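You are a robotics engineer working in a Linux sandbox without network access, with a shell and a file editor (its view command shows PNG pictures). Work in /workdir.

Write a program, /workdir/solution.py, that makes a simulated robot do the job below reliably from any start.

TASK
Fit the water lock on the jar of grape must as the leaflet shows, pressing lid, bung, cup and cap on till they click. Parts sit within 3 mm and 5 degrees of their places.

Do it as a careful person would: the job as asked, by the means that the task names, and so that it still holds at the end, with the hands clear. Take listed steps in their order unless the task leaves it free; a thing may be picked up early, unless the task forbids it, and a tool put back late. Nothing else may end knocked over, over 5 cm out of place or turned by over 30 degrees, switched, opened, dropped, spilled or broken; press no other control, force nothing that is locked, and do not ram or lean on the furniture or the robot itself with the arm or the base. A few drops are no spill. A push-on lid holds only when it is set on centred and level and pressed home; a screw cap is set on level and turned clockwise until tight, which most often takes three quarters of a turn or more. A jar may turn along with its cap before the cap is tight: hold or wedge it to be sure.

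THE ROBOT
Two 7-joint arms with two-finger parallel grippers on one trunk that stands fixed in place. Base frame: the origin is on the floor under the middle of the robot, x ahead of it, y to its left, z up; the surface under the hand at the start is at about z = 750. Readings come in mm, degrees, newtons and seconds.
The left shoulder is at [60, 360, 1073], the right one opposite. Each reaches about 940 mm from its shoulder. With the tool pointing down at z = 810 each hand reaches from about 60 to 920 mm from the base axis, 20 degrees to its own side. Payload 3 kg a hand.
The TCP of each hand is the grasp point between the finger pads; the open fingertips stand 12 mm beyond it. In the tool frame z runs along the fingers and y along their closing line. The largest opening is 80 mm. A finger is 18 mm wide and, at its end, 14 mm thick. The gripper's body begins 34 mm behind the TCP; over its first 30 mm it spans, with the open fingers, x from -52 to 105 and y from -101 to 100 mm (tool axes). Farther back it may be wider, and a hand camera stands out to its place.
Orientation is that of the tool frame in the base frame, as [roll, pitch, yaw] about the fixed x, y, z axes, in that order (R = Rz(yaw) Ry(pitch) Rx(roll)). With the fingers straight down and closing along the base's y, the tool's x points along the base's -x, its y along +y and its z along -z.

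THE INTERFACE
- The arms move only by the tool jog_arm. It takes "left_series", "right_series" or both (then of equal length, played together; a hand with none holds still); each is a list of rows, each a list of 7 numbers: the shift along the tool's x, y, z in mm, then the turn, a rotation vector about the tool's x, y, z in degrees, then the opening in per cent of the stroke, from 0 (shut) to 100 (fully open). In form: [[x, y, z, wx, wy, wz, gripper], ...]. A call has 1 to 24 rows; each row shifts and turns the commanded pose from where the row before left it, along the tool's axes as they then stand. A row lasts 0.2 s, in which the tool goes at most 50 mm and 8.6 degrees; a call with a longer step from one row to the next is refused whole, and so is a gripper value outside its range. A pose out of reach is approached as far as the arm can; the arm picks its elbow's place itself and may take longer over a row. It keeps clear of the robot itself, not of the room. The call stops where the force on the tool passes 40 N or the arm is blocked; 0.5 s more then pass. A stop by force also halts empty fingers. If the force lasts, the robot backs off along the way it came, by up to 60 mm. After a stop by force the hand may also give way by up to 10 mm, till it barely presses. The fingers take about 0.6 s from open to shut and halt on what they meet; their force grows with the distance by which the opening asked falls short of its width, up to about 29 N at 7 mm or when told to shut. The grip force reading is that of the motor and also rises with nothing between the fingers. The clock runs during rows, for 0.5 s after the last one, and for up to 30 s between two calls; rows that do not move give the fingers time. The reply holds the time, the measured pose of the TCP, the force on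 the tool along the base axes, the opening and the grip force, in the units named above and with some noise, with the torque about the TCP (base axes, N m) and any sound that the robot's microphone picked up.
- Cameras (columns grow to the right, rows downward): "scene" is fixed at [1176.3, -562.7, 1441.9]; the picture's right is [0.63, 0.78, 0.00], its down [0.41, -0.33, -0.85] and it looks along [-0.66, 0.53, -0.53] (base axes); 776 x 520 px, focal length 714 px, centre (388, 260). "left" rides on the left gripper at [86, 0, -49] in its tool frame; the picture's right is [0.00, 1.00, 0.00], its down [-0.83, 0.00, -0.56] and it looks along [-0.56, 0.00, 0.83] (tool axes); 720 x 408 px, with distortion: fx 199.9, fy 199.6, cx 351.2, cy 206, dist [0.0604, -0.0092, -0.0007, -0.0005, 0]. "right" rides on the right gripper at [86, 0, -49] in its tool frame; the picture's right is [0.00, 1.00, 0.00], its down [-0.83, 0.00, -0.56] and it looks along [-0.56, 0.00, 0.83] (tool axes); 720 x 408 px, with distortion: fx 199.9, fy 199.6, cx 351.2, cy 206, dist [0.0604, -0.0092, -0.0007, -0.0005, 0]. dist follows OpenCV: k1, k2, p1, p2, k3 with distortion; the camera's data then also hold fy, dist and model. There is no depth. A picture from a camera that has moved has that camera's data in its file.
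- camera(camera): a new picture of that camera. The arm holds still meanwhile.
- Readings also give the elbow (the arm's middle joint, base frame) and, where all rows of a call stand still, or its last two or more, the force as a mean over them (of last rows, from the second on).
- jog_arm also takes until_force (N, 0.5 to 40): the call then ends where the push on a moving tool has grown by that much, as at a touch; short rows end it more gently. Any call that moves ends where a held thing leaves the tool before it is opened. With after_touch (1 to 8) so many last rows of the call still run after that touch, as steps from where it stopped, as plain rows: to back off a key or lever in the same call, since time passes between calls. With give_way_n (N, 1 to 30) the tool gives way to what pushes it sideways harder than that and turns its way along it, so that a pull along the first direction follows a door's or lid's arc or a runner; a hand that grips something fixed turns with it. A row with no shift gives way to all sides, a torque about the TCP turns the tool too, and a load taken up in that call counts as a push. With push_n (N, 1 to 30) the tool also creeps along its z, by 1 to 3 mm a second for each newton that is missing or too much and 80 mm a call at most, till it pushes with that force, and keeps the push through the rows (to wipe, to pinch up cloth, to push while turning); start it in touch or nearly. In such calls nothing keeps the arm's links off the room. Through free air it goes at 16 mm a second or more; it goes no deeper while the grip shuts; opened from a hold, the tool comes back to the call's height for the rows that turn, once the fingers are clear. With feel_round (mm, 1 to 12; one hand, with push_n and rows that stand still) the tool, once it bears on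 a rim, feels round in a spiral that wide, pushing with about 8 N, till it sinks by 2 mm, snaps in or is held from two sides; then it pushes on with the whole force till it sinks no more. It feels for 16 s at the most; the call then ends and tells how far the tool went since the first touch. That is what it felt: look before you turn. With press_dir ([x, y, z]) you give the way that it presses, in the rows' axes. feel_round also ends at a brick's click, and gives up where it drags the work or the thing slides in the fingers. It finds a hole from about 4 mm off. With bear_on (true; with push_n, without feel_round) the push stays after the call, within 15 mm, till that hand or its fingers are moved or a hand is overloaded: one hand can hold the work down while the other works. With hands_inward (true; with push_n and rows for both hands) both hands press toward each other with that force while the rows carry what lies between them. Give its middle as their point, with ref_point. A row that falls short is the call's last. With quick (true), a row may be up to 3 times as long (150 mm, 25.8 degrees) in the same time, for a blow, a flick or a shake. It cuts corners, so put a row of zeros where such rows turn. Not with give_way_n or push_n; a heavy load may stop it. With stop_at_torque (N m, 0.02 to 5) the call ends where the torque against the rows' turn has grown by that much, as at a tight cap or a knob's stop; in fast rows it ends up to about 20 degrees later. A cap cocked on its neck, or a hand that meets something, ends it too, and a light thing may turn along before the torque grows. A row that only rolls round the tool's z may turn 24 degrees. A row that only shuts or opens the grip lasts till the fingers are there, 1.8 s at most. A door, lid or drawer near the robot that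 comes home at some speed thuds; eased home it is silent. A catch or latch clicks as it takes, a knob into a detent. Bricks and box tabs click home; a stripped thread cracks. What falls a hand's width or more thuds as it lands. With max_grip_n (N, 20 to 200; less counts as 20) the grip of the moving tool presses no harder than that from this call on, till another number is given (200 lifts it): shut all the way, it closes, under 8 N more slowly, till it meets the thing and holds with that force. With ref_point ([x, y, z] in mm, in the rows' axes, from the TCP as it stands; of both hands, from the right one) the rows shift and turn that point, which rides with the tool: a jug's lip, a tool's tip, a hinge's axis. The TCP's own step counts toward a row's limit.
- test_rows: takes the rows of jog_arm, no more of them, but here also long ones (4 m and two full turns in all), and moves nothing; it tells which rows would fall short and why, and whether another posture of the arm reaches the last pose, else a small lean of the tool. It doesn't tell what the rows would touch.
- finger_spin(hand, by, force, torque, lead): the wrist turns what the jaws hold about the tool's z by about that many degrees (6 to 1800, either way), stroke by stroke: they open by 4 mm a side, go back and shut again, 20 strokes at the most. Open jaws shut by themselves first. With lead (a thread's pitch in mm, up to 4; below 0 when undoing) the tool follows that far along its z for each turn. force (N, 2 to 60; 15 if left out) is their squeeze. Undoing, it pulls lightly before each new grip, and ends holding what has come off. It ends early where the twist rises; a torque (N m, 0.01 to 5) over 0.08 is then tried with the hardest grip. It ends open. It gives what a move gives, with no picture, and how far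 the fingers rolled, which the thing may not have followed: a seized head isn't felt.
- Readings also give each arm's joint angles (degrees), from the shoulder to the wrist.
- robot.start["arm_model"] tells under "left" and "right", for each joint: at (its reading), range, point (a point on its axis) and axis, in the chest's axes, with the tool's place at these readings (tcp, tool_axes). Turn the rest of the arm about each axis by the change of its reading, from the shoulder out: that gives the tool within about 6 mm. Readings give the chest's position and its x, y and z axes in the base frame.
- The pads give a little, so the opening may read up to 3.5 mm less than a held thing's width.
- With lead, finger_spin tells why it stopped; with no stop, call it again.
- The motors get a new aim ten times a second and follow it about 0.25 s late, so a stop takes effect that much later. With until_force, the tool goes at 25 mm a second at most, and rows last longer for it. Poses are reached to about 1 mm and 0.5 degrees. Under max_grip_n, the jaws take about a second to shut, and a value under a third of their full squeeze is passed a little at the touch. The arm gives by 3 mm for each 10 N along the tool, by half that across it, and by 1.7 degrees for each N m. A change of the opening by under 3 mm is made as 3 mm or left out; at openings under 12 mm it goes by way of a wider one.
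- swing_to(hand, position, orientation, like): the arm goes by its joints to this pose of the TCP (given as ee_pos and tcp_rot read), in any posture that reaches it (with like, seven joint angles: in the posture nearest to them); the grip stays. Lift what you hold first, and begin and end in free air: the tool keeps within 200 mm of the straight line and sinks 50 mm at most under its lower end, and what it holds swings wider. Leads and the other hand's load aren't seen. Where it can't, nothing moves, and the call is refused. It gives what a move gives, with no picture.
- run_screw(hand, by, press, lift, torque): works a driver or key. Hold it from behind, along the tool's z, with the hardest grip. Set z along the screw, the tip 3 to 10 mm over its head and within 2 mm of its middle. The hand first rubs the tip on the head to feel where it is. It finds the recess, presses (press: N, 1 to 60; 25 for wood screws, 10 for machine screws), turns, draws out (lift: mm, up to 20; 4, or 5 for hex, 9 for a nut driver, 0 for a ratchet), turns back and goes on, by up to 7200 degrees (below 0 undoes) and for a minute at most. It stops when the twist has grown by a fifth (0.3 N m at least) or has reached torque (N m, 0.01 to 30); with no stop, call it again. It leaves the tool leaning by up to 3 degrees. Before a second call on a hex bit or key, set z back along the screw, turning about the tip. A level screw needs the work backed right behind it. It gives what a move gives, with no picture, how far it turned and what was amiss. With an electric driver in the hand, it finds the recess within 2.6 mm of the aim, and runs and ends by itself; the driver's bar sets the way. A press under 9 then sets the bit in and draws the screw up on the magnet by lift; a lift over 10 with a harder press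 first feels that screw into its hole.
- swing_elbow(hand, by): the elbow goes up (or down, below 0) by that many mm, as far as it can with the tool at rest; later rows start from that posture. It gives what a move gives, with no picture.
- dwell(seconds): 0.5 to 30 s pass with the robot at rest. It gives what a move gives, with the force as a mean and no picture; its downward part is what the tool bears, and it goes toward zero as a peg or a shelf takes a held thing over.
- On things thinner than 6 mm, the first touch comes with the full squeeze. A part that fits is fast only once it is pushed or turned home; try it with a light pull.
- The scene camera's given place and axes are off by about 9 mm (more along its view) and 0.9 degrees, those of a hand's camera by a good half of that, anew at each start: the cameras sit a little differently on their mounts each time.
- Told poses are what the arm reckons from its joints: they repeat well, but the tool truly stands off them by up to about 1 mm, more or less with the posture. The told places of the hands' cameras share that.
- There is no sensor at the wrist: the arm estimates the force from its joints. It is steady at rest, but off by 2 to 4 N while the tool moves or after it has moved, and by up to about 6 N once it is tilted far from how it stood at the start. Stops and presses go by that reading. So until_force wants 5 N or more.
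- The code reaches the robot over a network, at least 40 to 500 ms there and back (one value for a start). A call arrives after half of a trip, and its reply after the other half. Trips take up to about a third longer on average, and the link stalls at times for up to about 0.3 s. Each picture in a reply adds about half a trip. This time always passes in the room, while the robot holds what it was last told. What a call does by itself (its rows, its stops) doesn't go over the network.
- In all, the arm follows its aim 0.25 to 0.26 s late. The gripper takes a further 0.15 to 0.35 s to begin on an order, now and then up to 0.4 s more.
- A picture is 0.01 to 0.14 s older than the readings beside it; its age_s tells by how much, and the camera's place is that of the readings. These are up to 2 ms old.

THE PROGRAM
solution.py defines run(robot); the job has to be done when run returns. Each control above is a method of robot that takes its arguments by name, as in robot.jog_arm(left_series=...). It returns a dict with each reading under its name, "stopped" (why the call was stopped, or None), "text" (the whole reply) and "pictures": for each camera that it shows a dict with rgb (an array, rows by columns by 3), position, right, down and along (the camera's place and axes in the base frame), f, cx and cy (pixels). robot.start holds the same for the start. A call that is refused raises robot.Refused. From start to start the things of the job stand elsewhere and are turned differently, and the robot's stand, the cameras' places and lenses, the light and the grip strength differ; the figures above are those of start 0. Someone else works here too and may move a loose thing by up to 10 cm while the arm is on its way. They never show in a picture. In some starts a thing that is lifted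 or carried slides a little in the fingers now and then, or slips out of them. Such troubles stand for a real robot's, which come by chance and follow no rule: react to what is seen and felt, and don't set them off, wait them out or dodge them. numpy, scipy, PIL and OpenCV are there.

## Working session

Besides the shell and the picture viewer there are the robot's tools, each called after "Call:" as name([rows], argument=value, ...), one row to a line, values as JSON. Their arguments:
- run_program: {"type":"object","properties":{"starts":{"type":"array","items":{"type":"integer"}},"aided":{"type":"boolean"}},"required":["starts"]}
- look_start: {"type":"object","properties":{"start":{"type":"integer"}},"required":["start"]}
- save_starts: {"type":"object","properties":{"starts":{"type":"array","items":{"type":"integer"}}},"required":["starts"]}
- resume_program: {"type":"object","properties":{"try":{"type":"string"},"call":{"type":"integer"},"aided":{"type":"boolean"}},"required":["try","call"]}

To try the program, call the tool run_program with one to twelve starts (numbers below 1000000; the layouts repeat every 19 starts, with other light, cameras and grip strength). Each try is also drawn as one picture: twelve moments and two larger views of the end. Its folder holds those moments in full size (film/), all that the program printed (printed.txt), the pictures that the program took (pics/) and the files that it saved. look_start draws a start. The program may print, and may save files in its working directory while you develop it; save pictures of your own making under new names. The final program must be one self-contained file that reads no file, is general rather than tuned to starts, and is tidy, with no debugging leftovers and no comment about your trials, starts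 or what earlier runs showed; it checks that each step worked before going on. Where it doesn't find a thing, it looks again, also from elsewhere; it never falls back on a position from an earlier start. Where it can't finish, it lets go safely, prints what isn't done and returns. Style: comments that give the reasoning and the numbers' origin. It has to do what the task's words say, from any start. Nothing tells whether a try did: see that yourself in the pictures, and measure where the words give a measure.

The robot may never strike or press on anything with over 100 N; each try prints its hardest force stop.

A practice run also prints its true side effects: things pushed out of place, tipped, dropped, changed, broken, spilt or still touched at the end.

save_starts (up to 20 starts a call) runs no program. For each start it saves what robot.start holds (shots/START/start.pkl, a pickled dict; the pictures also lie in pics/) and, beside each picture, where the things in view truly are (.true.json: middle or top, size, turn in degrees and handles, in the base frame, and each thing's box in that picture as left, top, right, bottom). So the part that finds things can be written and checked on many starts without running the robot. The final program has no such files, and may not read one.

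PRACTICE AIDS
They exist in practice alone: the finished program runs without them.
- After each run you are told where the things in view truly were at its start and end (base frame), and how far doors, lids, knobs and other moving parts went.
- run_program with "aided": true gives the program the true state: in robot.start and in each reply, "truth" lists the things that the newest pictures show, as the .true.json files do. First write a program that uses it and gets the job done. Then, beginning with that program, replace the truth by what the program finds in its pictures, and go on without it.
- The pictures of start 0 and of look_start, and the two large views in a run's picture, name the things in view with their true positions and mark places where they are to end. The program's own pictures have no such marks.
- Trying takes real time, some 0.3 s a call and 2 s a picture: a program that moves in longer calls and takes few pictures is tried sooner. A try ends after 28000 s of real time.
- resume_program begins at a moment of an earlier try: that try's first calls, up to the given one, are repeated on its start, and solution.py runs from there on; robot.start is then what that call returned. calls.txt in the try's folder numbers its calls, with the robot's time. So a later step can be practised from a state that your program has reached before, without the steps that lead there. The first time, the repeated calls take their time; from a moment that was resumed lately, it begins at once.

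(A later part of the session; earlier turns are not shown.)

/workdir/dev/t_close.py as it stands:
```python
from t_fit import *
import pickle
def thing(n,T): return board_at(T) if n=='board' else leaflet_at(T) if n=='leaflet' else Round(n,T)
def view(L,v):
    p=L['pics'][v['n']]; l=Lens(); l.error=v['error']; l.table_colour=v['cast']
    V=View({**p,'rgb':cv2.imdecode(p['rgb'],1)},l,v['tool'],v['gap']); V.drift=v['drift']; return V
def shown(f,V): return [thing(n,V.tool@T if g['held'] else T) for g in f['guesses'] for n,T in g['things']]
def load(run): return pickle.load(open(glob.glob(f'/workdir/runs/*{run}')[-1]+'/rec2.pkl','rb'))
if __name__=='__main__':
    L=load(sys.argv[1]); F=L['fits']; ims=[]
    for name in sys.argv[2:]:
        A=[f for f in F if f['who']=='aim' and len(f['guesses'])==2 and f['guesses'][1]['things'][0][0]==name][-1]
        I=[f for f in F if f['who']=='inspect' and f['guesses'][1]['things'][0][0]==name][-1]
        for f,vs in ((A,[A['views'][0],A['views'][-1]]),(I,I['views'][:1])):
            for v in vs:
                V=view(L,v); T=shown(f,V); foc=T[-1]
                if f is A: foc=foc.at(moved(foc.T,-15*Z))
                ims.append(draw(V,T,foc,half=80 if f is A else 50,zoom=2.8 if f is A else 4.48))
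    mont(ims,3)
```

Call:
run_program(starts=[232,230,238,244,251,239,241,246], aided=true)

```text
start 232: the program ran to its end; ended at 481 s after 391 calls; force stops 0; side effects: none; picture: runs/031_start232/film.png
truly, at the start (base frame, mm): water lock bell middle [798.0, -201.0, 761.0], turned -90.0 degrees; collared lid middle [585.0, -270.0, 772.0], turned 90.0 degrees; rubber bung middle [716.0, -184.0, 771.0], turned -29.0 degrees; water lock cup middle [607.0, 32.0, 779.0], turned 154.0 degrees; vented cap middle [768.0, -66.0, 765.0], turned 26.0 degrees; water lock leaflet middle [365.0, -387.0, 883.0], turned 87.0 degrees; jar of grape must middle [620.0, -125.0, 840.0], turned 90.0 degrees; wine board middle [640.0, -125.0, 768.0], turned 90.0 degrees
truly, at the end (base frame, mm): water lock bell middle [621.0, -124.0, 979.0], turned -33.0 degrees; collared lid middle [621.0, -125.0, 928.0], turned 68.0 degrees; rubber bung middle [621.0, -125.0, 941.0], turned -109.0 degrees; water lock cup middle [621.0, -125.0, 969.0], turned -36.0 degrees; vented cap middle [621.0, -125.0, 1006.0], turned -4.0 degrees; water lock leaflet middle [365.0, -387.0, 883.0], turned 87.0 degrees
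Moving the bell to a better place.
The lid is fitted.
The bung is fitted.
The cup is fitted.
The bell is fitted.
The cap is fitted.
The water lock is fitted.

start 230: the program ran to its end; ended at 730 s after 450 calls; force stops 0; side effects: none; picture: runs/031_start230/film.png
truly, at the start (base frame, mm): water lock bell middle [838.0, 193.0, 761.0], turned -59.0 degrees; collared lid middle [783.0, -210.0, 772.0], turned -96.0 degrees; rubber bung middle [772.0, -91.0, 771.0], turned -135.0 degrees; water lock cup middle [566.0, 87.0, 779.0], turned -52.0 degrees; vented cap middle [750.0, 82.0, 765.0], turned 106.0 degrees; water lock leaflet middle [428.0, -282.0, 883.0], turned 91.0 degrees; jar of grape must middle [670.0, -25.0, 840.0], turned 90.0 degrees
truly, at the end (base frame, mm): water lock bell middle [670.0, -24.0, 979.0], turned -135.0 degrees; collared lid middle [670.0, -25.0, 928.0], turned 8.0 degrees; rubber bung middle [670.0, -25.0, 941.0], turned 147.0 degrees; water lock cup middle [670.0, -25.0, 969.0], turned -85.0 degrees; vented cap middle [670.0, -25.0, 1006.0], turned 166.0 degrees; water lock leaflet middle [428.0, -282.0, 883.0], turned 91.0 degrees
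Moving the cup to a better place.
Moving the bell to a better place.
The lid is fitted.
The bung is fitted.
The cup is fitted.
The bell is fitted.
The cap is fitted.
The water lock is fitted.

start 238: the program ran to its end; ended at 993 s after 732 calls; force stops 0; side effects: none; picture: runs/031_start238/film.png
truly, at the start (base frame, mm): water lock bell middle [715.0, 168.0, 761.0], turned 177.0 degrees; collared lid middle [559.0, -276.0, 772.0], turned 141.0 degrees; rubber bung middle [663.0, -145.0, 771.0], turned 161.0 degrees; water lock cup middle [567.0, 162.0, 773.0], turned 125.0 degrees; vented cap middle [630.0, 95.0, 765.0], turned 90.0 degrees; jar of grape must middle [570.0, -75.0, 840.0], turned 90.0 degrees; wine board middle [590.0, -75.0, 768.0], turned 90.0 degrees; water lock leaflet middle [306.0, -342.0, 883.0], turned 90.0 degrees
truly, at the end (base frame, mm): water lock bell middle [574.0, -80.0, 978.0], turned 150.0 degrees; collared lid middle [574.0, -78.0, 928.0], turned 138.0 degrees; rubber bung middle [574.0, -78.0, 941.0], turned -25.0 degrees; water lock cup middle [574.0, -78.0, 969.0], turned -29.0 degrees; vented cap middle [574.0, -78.0, 1006.0], turned 48.0 degrees; water lock leaflet middle [306.0, -342.0, 883.0], turned 90.0 degrees
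The lid is fitted.
The bung is fitted.
The cup is fitted.
The bell is fitted.
Trouble: the cap is on the stack but does not go home.
Trouble: the cap is on the stack but does not go home.
Trouble: the cap is on the stack but does not go home.
Trouble: the cap is on the stack but does not go home.
Not done: cap not fitted.

start 244: the program ran to its end; ended at 591 s after 422 calls; force stops 0; side effects: none; picture: runs/031_start244/film.png
truly, at the start (base frame, mm): water lock bell middle [744.0, 84.0, 761.0], turned 104.0 degrees; collared lid middle [587.0, -333.0, 772.0], turned 3.0 degrees; rubber bung middle [661.0, -234.0, 771.0], turned -134.0 degrees; water lock cup middle [530.0, 114.0, 773.0], turned 125.0 degrees; vented cap middle [643.0, 89.0, 764.0], turned -48.0 degrees; jar of grape must middle [570.0, -125.0, 840.0], turned 90.0 degrees; water lock leaflet middle [335.0, -456.0, 883.0], turned 89.0 degrees; wine board middle [590.0, -125.0, 768.0], turned 90.0 degrees
truly, at the end (base frame, mm): water lock bell middle [571.0, -125.0, 978.0], turned 164.0 degrees; collared lid middle [571.0, -125.0, 928.0], turned -73.0 degrees; rubber bung middle [571.0, -125.0, 941.0], turned 165.0 degrees; water lock cup middle [571.0, -125.0, 969.0], turned 45.0 degrees; vented cap middle [571.0, -125.0, 1006.0], turned -156.0 degrees; water lock leaflet middle [335.0, -456.0, 883.0], turned 89.0 degrees
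Moving the bell to a better place.
The lid is fitted.
The bung is fitted.
The cup is fitted.
Trouble: the bell met something on its way into the cup.
The bell is fitted.
The cap is fitted.
The water lock is fitted.

start 251: the program ran to its end; ended at 674 s after 489 calls; force stops 0; side effects: none; picture: runs/031_start251/film.png
truly, at the start (base frame, mm): water lock bell middle [798.0, -201.0, 761.0], turned -90.0 degrees; collared lid middle [585.0, -270.0, 772.0], turned 90.0 degrees; rubber bung middle [716.0, -184.0, 771.0], turned -29.0 degrees; water lock cup middle [607.0, 32.0, 779.0], turned 154.0 degrees; vented cap middle [768.0, -66.0, 765.0], turned 26.0 degrees; water lock leaflet middle [365.0, -387.0, 883.0], turned 87.0 degrees; jar of grape must middle [620.0, -125.0, 840.0], turned 90.0 degrees; wine board middle [640.0, -125.0, 768.0], turned 90.0 degrees
truly, at the end (base frame, mm): water lock bell middle [621.0, -125.0, 978.0], turned -31.0 degrees; collared lid middle [621.0, -124.0, 928.0], turned -46.0 degrees; rubber bung middle [621.0, -124.0, 941.0], turned -149.0 degrees; water lock cup middle [621.0, -124.0, 969.0], turned -54.0 degrees; vented cap middle [621.0, -124.0, 1006.0], turned -109.0 degrees; water lock leaflet middle [365.0, -387.0, 883.0], turned 87.0 degrees
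Moving the bell to a better place.
Trouble: the lid is not where it was seen.
The lid is fitted.
The bung is fitted.
The cup is fitted.
The bell is fitted.
Moving the cap to a better place.
The cap is fitted.
The water lock is fitted.

start 239: the program ran to its end; ended at 547 s after 427 calls; force stops 0; side effects: none; picture: runs/031_start239/film.png
truly, at the start (base frame, mm): water lock bell middle [735.0, 68.0, 778.0], turned -177.0 degrees; collared lid middle [731.0, 158.0, 772.0], turned 177.0 degrees; rubber bung middle [648.0, 56.0, 771.0], turned -78.0 degrees; water lock cup middle [774.0, -190.0, 779.0], turned 45.0 degrees; vented cap middle [647.0, -116.0, 765.0], turned 12.0 degrees
truly, at the end (base frame, mm): water lock bell middle [780.0, -25.0, 979.0], turned -133.0 degrees; collared lid middle [780.0, -25.0, 928.0], turned 163.0 degrees; rubber bung middle [780.0, -25.0, 941.0], turned -76.0 degrees; water lock cup middle [780.0, -25.0, 969.0], turned 64.0 degrees; vented cap middle [780.0, -25.0, 1006.0], turned 60.0 degrees
Moving the cup to a better place.
Trouble: the cup is not where it was seen.
The lid is fitted.
The bung is fitted.
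The cup is fitted.
Trouble: the fingers did not meet the bell.
The bell is fitted.
The cap is fitted.
The water lock is fitted.

start 241: the program ran to its end; ended at 380 s after 299 calls; force stops 0; side effects: none; picture: runs/031_start241/film.png
truly, at the start (base frame, mm): water lock bell middle [531.0, 54.0, 778.0], turned 102.0 degrees; collared lid middle [704.0, 184.0, 772.0], turned -116.0 degrees; rubber bung middle [514.0, -47.0, 765.0], turned 107.0 degrees; water lock cup middle [765.0, -158.0, 779.0], turned -151.0 degrees; vented cap middle [639.0, -152.0, 765.0], turned -89.0 degrees; jar of grape must middle [680.0, -25.0, 840.0], turned -90.0 degrees; water lock leaflet middle [921.0, 223.0, 883.0], turned -94.0 degrees; wine board middle [660.0, -25.0, 768.0], turned -90.0 degrees
truly, at the end (base frame, mm): water lock bell middle [681.0, -26.0, 979.0], turned 133.0 degrees; collared lid middle [680.0, -25.0, 928.0], turned -149.0 degrees; rubber bung middle [680.0, -25.0, 941.0], turned -73.0 degrees; water lock cup middle [680.0, -25.0, 969.0], turned -50.0 degrees; vented cap middle [680.0, -25.0, 1006.0], turned -146.0 degrees
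The lid is fitted.
The bung is fitted.
The cup is fitted.
The bell is fitted.
The cap is fitted.
The water lock is fitted.

start 246: the program ran to its end; ended at 497 s after 405 calls; force stops 0; side effects: none; picture: runs/031_start246/film.png
truly, at the start (base frame, mm): water lock bell middle [645.0, -193.0, 778.0], turned 72.0 degrees; collared lid middle [702.0, 176.0, 772.0], turned -178.0 degrees; rubber bung middle [553.0, 179.0, 771.0], turned -180.0 degrees; water lock cup middle [848.0, -205.0, 771.0], turned 121.0 degrees; vented cap middle [540.0, 118.0, 765.0], turned -162.0 degrees; jar of grape must middle [680.0, -25.0, 840.0], turned -90.0 degrees; wine board middle [660.0, -25.0, 768.0], turned -90.0 degrees
truly, at the end (base frame, mm): water lock bell middle [681.0, -25.0, 978.0], turned 28.0 degrees; collared lid middle [681.0, -25.0, 928.0], turned 180.0 degrees; rubber bung middle [681.0, -25.0, 941.0], turned 165.0 degrees; water lock cup middle [681.0, -25.0, 969.0], turned 131.0 degrees; vented cap middle [681.0, -25.0, 1006.0], turned 93.0 degrees
Moving the cup to a better place.
Trouble: a swing stopped (left hand): the held thing left the tool; the commanded pose is now the measured one.
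The lid is fitted.
The bung is fitted.
The cup is fitted.
The bell is fitted.
The cap is fitted.
The water lock is fitted.
```

```bash
cd /workdir; ls; ls dev; wc -l dev/p*.py
```

```text
dev
pics
runs
shots
solution.py
start0
__pycache__
a.txt
b.txt
base.py
build.sh
data.py
final_v1.py
leaf.png
m0.png
m1.png
m2.png
m3.png
m4.png
mont.py
p1.py
p2.py
p3.py
p4.py
p5.py
p6.py
p7.py
p8.py
parts.png
rec.py
replay.py
scenes.pkl
t_cap.py
t_cap2.py
t_close.py
t_col.py
t_col2.py
t_crop.py
t_dbg.py
t_end.py
t_ends.py
t_ev.py
t_feel.py
t_find.py
t_fit.py
t_hand.py
t_hand2.py
t_held.py
t_insp.py
t_job.py
t_kill.py
t_leaf.py
t_leaf2.py
t_leaf3.py
t_leaf4.py
t_lvl.py
t_margin.py
t_meet.py
t_nudge.py
t_onlevel.txt
t_overlay.py
t_page.py
t_pics.py
t_plan.py
t_raw.py
t_run.py
t_scene.py
t_shape.py
t_show.py
t_slide.py
t_slip.py
t_sq.py
t_sq2.py
t_top.py
t_vote.py
t_why.py
t_why2.py
t_x.py
t_y.py
t_z.py
v.png
v2.png
with.sh
x_flip.py
x_off.py
x_probe.py
x_rec.py
x_skip.py
x_survey.py
    96 dev/p1.py
   188 dev/p2.py
   128 dev/p3.py
   225 dev/p4.py
   301 dev/p5.py
   243 dev/p6.py
   135 dev/p7.py
   707 dev/p8.py
  2023 total
```

```bash
cd /workdir/dev; python t_run.py 031 | cut -c1-900; cat t_run.py
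```

```text
031_start230 layout 2 OK [0.0, 0.0, 0.0, 1.0, 0.0] take_stock 
   cup l c0.5 l-130 put_down take_stock 
   bell l c0.4 l-110 put_down take_stock 
   lid r c0.1 l0 t[0 0 9]12[1 1 3]16[1 0 2] snap aim(stack[-1.  -0.5]) insp[ 0.4 -0.4  0.7]t0 
   bung r c1.7 l10 t[1 1 2]16[1 1 2]24[1 1 1] snap aim(stack[-1.  -0.8]) insp[ 0.6  0.5 -0.1]t1 
   cup r c1.1 l40 t[1 0 1]16[1 0 0]24[1 0 0] snap aim(stack[ 0.3 -1.9]) insp[-0.3 -0.3  0.1]t0 
   bell l c2.3 l50 aim(stack[1.1 2.4]) insp[-0.   1.2 -0.9]t0 true[0. 1.] 
   cap l c0.6 l10 t[0 0 1]16[0 0 0] snap aim(stack[-0.7  0.6]) insp[0.2 0.1 0.6]t2
031_start232 layout 4 OK [0.0, 0.0, 0.0, 1.0, 0.0] take_stock 
   bell r c1.6 l-90 put_down take_stock 
   lid r c0.1 l0 t[0 0 3]16[0 0 1] snap aim(stack[ 1.7 -0.3]) insp[-0.6 -0.1  1. ]t0 
   bung r c1.6 l10 t[0 1 1]16[1 1 1]24[1 1 0] snap aim(stack[ 1.  -0.3]) insp[ 0.7  0.3 -0.5]t1 
   cup r c2.6 l40 t[0 -1 23]12[1 -1 15]16[1 -1 0]24[0 -1 0] snap aim(stack[ 2.4 -0.6]) held[ 2.6  1.2 -2.1]t-1 insp[-0.   0.3  0. ]t0 
   bell r c2.3 l50 aim(stack[ 2.  -1.1]) insp[ 1.6  0.9 -0.7]t0 true[1. 1.] nudge insp[ 0.8  0.5 -0.8]t0 true[0. 1.] 
   cap l c3.6 l-40 t[0 0 1]16[0 0 -1] snap aim(stack[0.4 0.7])  SLID[3.2 0.5] insp[ 0.4 -0.1  0.1]t2
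031_start238 layout 10 OK [0.0, 0.0, 0.0, 2.2, 0.0] take_stock 
   lid r c0.1 l0 t[0 0 3]16[0 0 1] snap aim(stack[0.7 0.3]) insp[-0.2 -0.2  0.8]t0 
   bung r c1.2 l10 t[0 1 1]16[0 1 1]24[1 1 0] snap aim(stack[ 0.5 -0.1]) insp[ 0.6  0.3 -0.5]t1 
   cup l c1.5 l50 t[0 0 24]12[0 1 1]16[0 1 1]24[0 1 0] snap aim(stack[1.2 0.9]) insp[ 0.3 -0.3  0.1]t0 
   bell l c2.3 l50 aim(stack[0.9 0.9]) insp[ 1.3 -0.5 -1.4]t0 true[0. 0.] 
   cap l c0.1 l0 t[0 0 9]12[0 0 1]16[0 -1 -1]24[0 -1 -1]30[1 -1 -1] snap, pop aim(stack[-0.6  0.1]) insp[ 0.8 -0.2 -0.1]t2 press_from_above insp[ 0.8 -0.3 -0.7]t2 press_from_above insp[ 0.7 -0.4 -0.8]t2 press_from_above insp[ 0.6 -0.4 -0.8]t2 
   cap l c0.8 l0 t[0 0 1]16[1 0 1]24[1 -1 -1]30[1 -1 -1]  aim(stack[-1.1 -1.2]) insp[ 0.8 -0.3 -0.3]t2 press_from_above insp[ 1.  -0.6 -1.3]t2 press_from_above insp[ 1.  -0.7 -1.2]t2 press_from_above insp[ 0.9 -0.6 -1.2]t2 
   cap l c0.8 l0 t[0 -1 11]12[0 0 0]16[0 0 0]24[0 -1 0]30[0 0 -1]  aim(stack[-1.4  0.2]) insp[ 0.8 -0.5 -1. ]t2 press_from_above insp[ 0.7 -0.4 -0.7]t2 press_from_above insp[ 0.6 -0.4 -0.8]t2 press_from_above insp[ 0.6 -0.4 -0.9]t2 back_off take_stock insp[ 0.7 -0.5 -0.9]t2 insp[ 0.6 -0.4 -0.7]t2 back_off take_stock insp[ 0.7 -0.4 -0.7]t1 insp[ 0.6 -0.3 -0.6]t1 back_off take_stock insp[ 0.6 -0.4 -0.9]t1 insp[ 0.7 -0.4 -0.8]t2 back_off
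031_start239 layout 11 OK [0.0, 0.0, 0.0, 0.0, 0.0] take_stock 
   cup r c0.7 l-120 !!the cup is not where it was seen back_off take_stock 
   lid l c0.8 l20 t[-1 -1 4]16[-1 -1 2] snap aim(stack[1.2 0.5]) insp[-0.   0.6  0.4]t1 
   bung r c0.9 l10 t[0 0 1]16[0 0 1]24[1 1 0] snap aim(stack[-0.8  1.6]) insp[ 0.5  0.  -0.4]t1 
   cup r c2.1 l60 held[-5.4  2.2  1.4]t-4 t[0 0 29]12[0 1 29]F16[1 3 4]16[1 3 4]24[1 3 2] snap aim(stack[-1.5  0.6]) held[-5.7  1.9  1.6]t-4 held[-6.5  2.8  1.6]t-4 held[-6.3  2.3  1.7]t-4 insp[-1.3 -3.  -0.4]t3 
   bell r c1.0 l30 aim(stack[-1.5  1.4]) held[ 0.2  2.8 -1.1]t-1 held[ 0.   2.6 -0.3]t-1 insp[-1.7  1.1  1. ]t0 true[-1.  1.] nudge !!the fingers did not meet the bell back_off take_stock insp[-1.2  0.6  0.4]t0 true[-1.  0.] insp[-1.3  0.8  1.4]t0 true[-1.  0.] 
   cap r c0.9 l20 t[-1 0 1]16[-1 0 0] snap aim(stack[-1.1  1.3]) insp[ 0.4 -0.1  0.1]t2
031_start241 layout 13 OK [0.0, 0.0, 0.0, 1.4, 0.0] take_stock 
   lid l c0.1 l0 t[0 1 9]12[1 1 2] snap aim(stack[-0.3 -0.7]) insp[0.  0.5 0.5]t1 
   bung l c1.7 l30 t[0 -1 2]16[0 0 1]24[1 0 0] snap aim(stack[-1.1  0.1])  SLID[1.2 2.9] insp[ 0.7 -0.7 -0.4]t2 
   cup r c1.9 l50 held[-0.   0.2 -2.5]t0 t[0 0 1]16[1 0 1]24[0 0 0] snap aim(stack[ 1.1 -1.6]) held[ 0.6 -0.3 -2.7]t0 insp[-0.2 -0.3  0.2]t1 
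   bell r c0.3 l0 aim(stack[ 1.1 -0.6]) held[ 0.8  0.4 -2.5]t0 insp[ 1.2 -0.5 -0.7]t0 true[ 1. -1.] 
   cap r c0.1 l0 t[0 0 2]16[0 1 0] snap aim(stack[ 0.7 -0.6]) insp[ 0.3  0.2 -0.1]t2
031_start244 layout 16 OK [0.0, 0.0, 0.0, 1.0, 0.0] take_stock 
   bell l c0.4 l-100 held[ 1.5  1.  -3.3]t-1 put_down held[ 1.7  0.3 -2.7]t-2 take_stock 
   lid r c0.1 l0 t[0 -1 4]16[0 -1 2] snap aim(stack[-0.9  1.2]) insp[-0.1 -0.6  0.6]t1 
   bung r c0.5 l0 t[0 0 1]16[1 0 1]24[1 0 0] snap aim(stack[-1.2  1. ]) insp[ 0.8 -0.3 -0.3]t2 
   cup l c1.3 l40 t[0 -1 1]16[0 -1 1]24[0 -1 0] snap aim(stack[2.6 1.3]) insp[-0.8  1.5  0.6]t1 
   bell r c2.3 l50 held[ 1.6  0.9 -0.7]t3  !!the bell met something on its way into the cup aim(stack[-2.9 -0.8]) held[ 2.1  1.1 -1.6]t-3 held[ 1.9  1.1 -1.1]t-3 held[ 1.1  1.  -1.2]t-3 back_off aim(stack[-2.8 -0.8]) held[ 2.   0.8 -1.6]t-3 held[ 1.7  0.6 -0.9]t-3 held[ 1.6  1.1 -1.4]t-3 insp[ 1.4  2.4 -0.3]t0 true[1. 2.] nudge insp[-0.4  0.6 -0.7]t0 true[-1.  0.] 
   cap l c0.0 l0 t[0 0 9]12[1 -1 0]16[1 -1 0] snap, pop snap aim(stack[0.3 1.2]) insp[0.5 0.  0.3]t1
031_start246 layout 18 OK [0.0, 0.0, 0.0, 1.0, 0.0] take_stock 
   cup r c0.7 l-120 held[ 0.9  1.1 -2.7]t1 put_down take_stock 
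   lid l c0.1 l0 held[-2.2 -0.6  0.4]t5  !!a swing stopped (left hand): the held thing left the tool; the commanded pose is now the measured one back_off take_stock 
   lid l c0.1 l0 held[-1.3 -0.2 -0.1]t3 t[-1 0 9]12[0 0 2]16[0 0 1] snap aim(stack[ 0.7 -1. ]) held[-1.6 -0.5 -0.1]t-3 held[-2.1 -0.8  0. ]t-3 insp[0.1 0.3 0.2]t0 
   bung r c0.2 l0 t[0 1 1]16[1 1 1]24[0 1 0] snap aim(stack[-0.   0.5]) insp[ 1.2  0.5 -0.4]t2 
   cup r c1.3 l40 t[0 0 24]12[0 0 2]16[0 0 1]24[0 -1 0] snap aim(stack[ 0.1 -1.1])  SLID[6.5 5.1] insp[-0.6 -4.  -0.1]t3 
   bell r c0.3 l0 aim(stack[-0.4  1.1]) insp[ 0.4  0.5 -1.6]t0 true[0. 0.] 
   cap r c0.0 l0 t[0 0 2]16[0 0 0] snap aim(stack[-0.6  0.6]) insp[ 0.3  0.5 -0. ]t2
031_start251 layout 4 OK [0.0, 0.0, 0.0, 1.4, 0.0] take_stock 
   bell r c1.6 l-90 put_down  SLID[3.  4.4] take_stock 
   lid r c0.1 l0 !!the lid is not where it was seen back_off take_stock 
   lid r c0.1 l0 t[-1 -1 4]16[0 0 2] snap aim(stack[-0.   1.6]) insp[-0.3 -0.2  0.7]t1 
   bung r c1.6 l10 t[1 1 2]16[1 1 1]24[1 0 0] snap aim(stack[-0.7  1.2]) insp[ 1.   0.4 -0.3]t2 
   cup r c2.7 l40 t[0 0 23]12[0 -1 4]16[0 -1 1]24[1 -1 0] snap aim(stack[1.5 0.2]) insp[-0.5 -0.5  0.4]t1 
   bell r c2.4 l50 aim(stack[ 0.5 -0.8]) insp[ 0.2  2.5 -0.1]t0 true[0. 2.] nudge insp[ 0.2 -0.3 -1.4]t0 true[ 0. -1.] 
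   cap l c1.4 l-40 put_down take_stock 
   cap r c0.1 l0 t[0 0 1]16[0 0 0] snap aim(stack[-0.9  1.2]) insp[ 0.1  0.3 -0.1]t2
from t_close import *
def summary(run,verbose):
    L=pickle.load(open(run+'/rec2.pkl','rb')); log=L['log']; out=[]; tr=L['events'][-1]['truth']
    for e in L['events']:
        m=e['m']; T=e['truth']; s=None
        heard=' '.join(l[7:] for _,_,_,d in log[e['i0']:e['i1']] for l in d['text'].splitlines() if l.startswith('heard'))
        if m=='take': s=f"\n   {e['args'][0]} {e['args'][1][0][0]} c{e['args'][1][1]} l{e['args'][1][2]}"
        elif m=='aim' and 'trouble' not in e:
            (h,(n,Tl,tool,taken)),=e['load'].items(); p=Round(n,tool@Tl); j=e['things']['jar'][:3,3]
            top=T[(['jar']+ORDER)[ORDER.index(n)] if n!='cap' else 'cup']['centre']
            s=f"aim(stack{(j-top)[:2].round(1)})"
        elif m=='press_home':
            a=[x for x in L['events'] if x['m']=='aim' and x['i0']==e['i0']][0]
            if a.get('ret') is not None:
                h=e['args'][1][0]; s=''
                for n,kw,_,d in log[a['i1']:e['i1']]:
                    if 'until_force' in kw or 'push_n' in kw: s+=f"{'F' if 'feel_round' in kw else ''}{kw.get('push_n','t')}{(d[h+'_ee_pos']-a['ret'][:3,3]).round(0).astype(int)}".replace('  ',' ').replace('[ ','[')
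                s+=' '+heard
        elif m=='inspect' and e['args'][0] not in e['things']: s='insp-none'
        elif m=='inspect' and 'trouble' not in e:
            n=e['args'][0]; p=Round(n,e['things'][n]); j=e['things']['jar'][:3,3]
            s=f"insp{(p.T[:3,3]-j-SEAT[n]*Z).round(1)}t{angle_between(p.axis,Z):.0f}"+(f" true{np.subtract(T[n]['centre'],T['cup']['centre'])[:2]}" if n=='bell' else '')
        elif m in('nudge','press_from_above','put_down','take_stock','back_off','hand_over','find_jar_again'): s=f"{m} {heard}".strip()
        if m=='measure_held' and e['load']:
            (h,(n,Tl,tool,taken)),=e['load'].items(); p=Round(n,tool@Tl); err=(p.middle-T[n]['centre'])@tool[:3,:3]
            dt=angle_between(p.axis,Z)-T[n]['tilt']
            if verbose or abs(err).max()>2.5 or abs(dt)>2.5: s=f"held{err.round(1)}t{dt:.0f}"
            if out and 'prev' in dir() and prev[0]==n and prev[2]>lasttake and not np.allclose(prev[1],taken): s=(s or '')+f" SLID{np.round(gap_between(prev[1],taken),1)}"
            prev=(n,taken,e['i0'])
        if m=='take': lasttake=e['i0']
        if 'trouble' in e and not any(e['trouble'] in o for o in out[-2:]): s=(s or '')+f" !!{e['trouble']}"
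        if s: out.append(s)
    j=np.array(tr['jar']['centre']); want={'lid':928,'bung':941,'cup':969,'bell':979,'cap':1006}
    errs={n:(np.linalg.norm(np.subtract(tr[n]['centre'],[*j[:2],want[n]])),tr[n]['tilt']) for n in ORDER}
    ok=all(a<=3 and b<=5 for a,b in errs.values())
    print(run.split('/')[-1],'layout',int(run.split('start')[-1])%19,'OK' if ok else 'FAIL',[round(float(a),1) for a,b in errs.values()],*out)
if __name__=='__main__':
    for run in sorted(glob.glob(f'/workdir/runs/{sys.argv[1]}*')): summary(run,len(sys.argv)>2)
```

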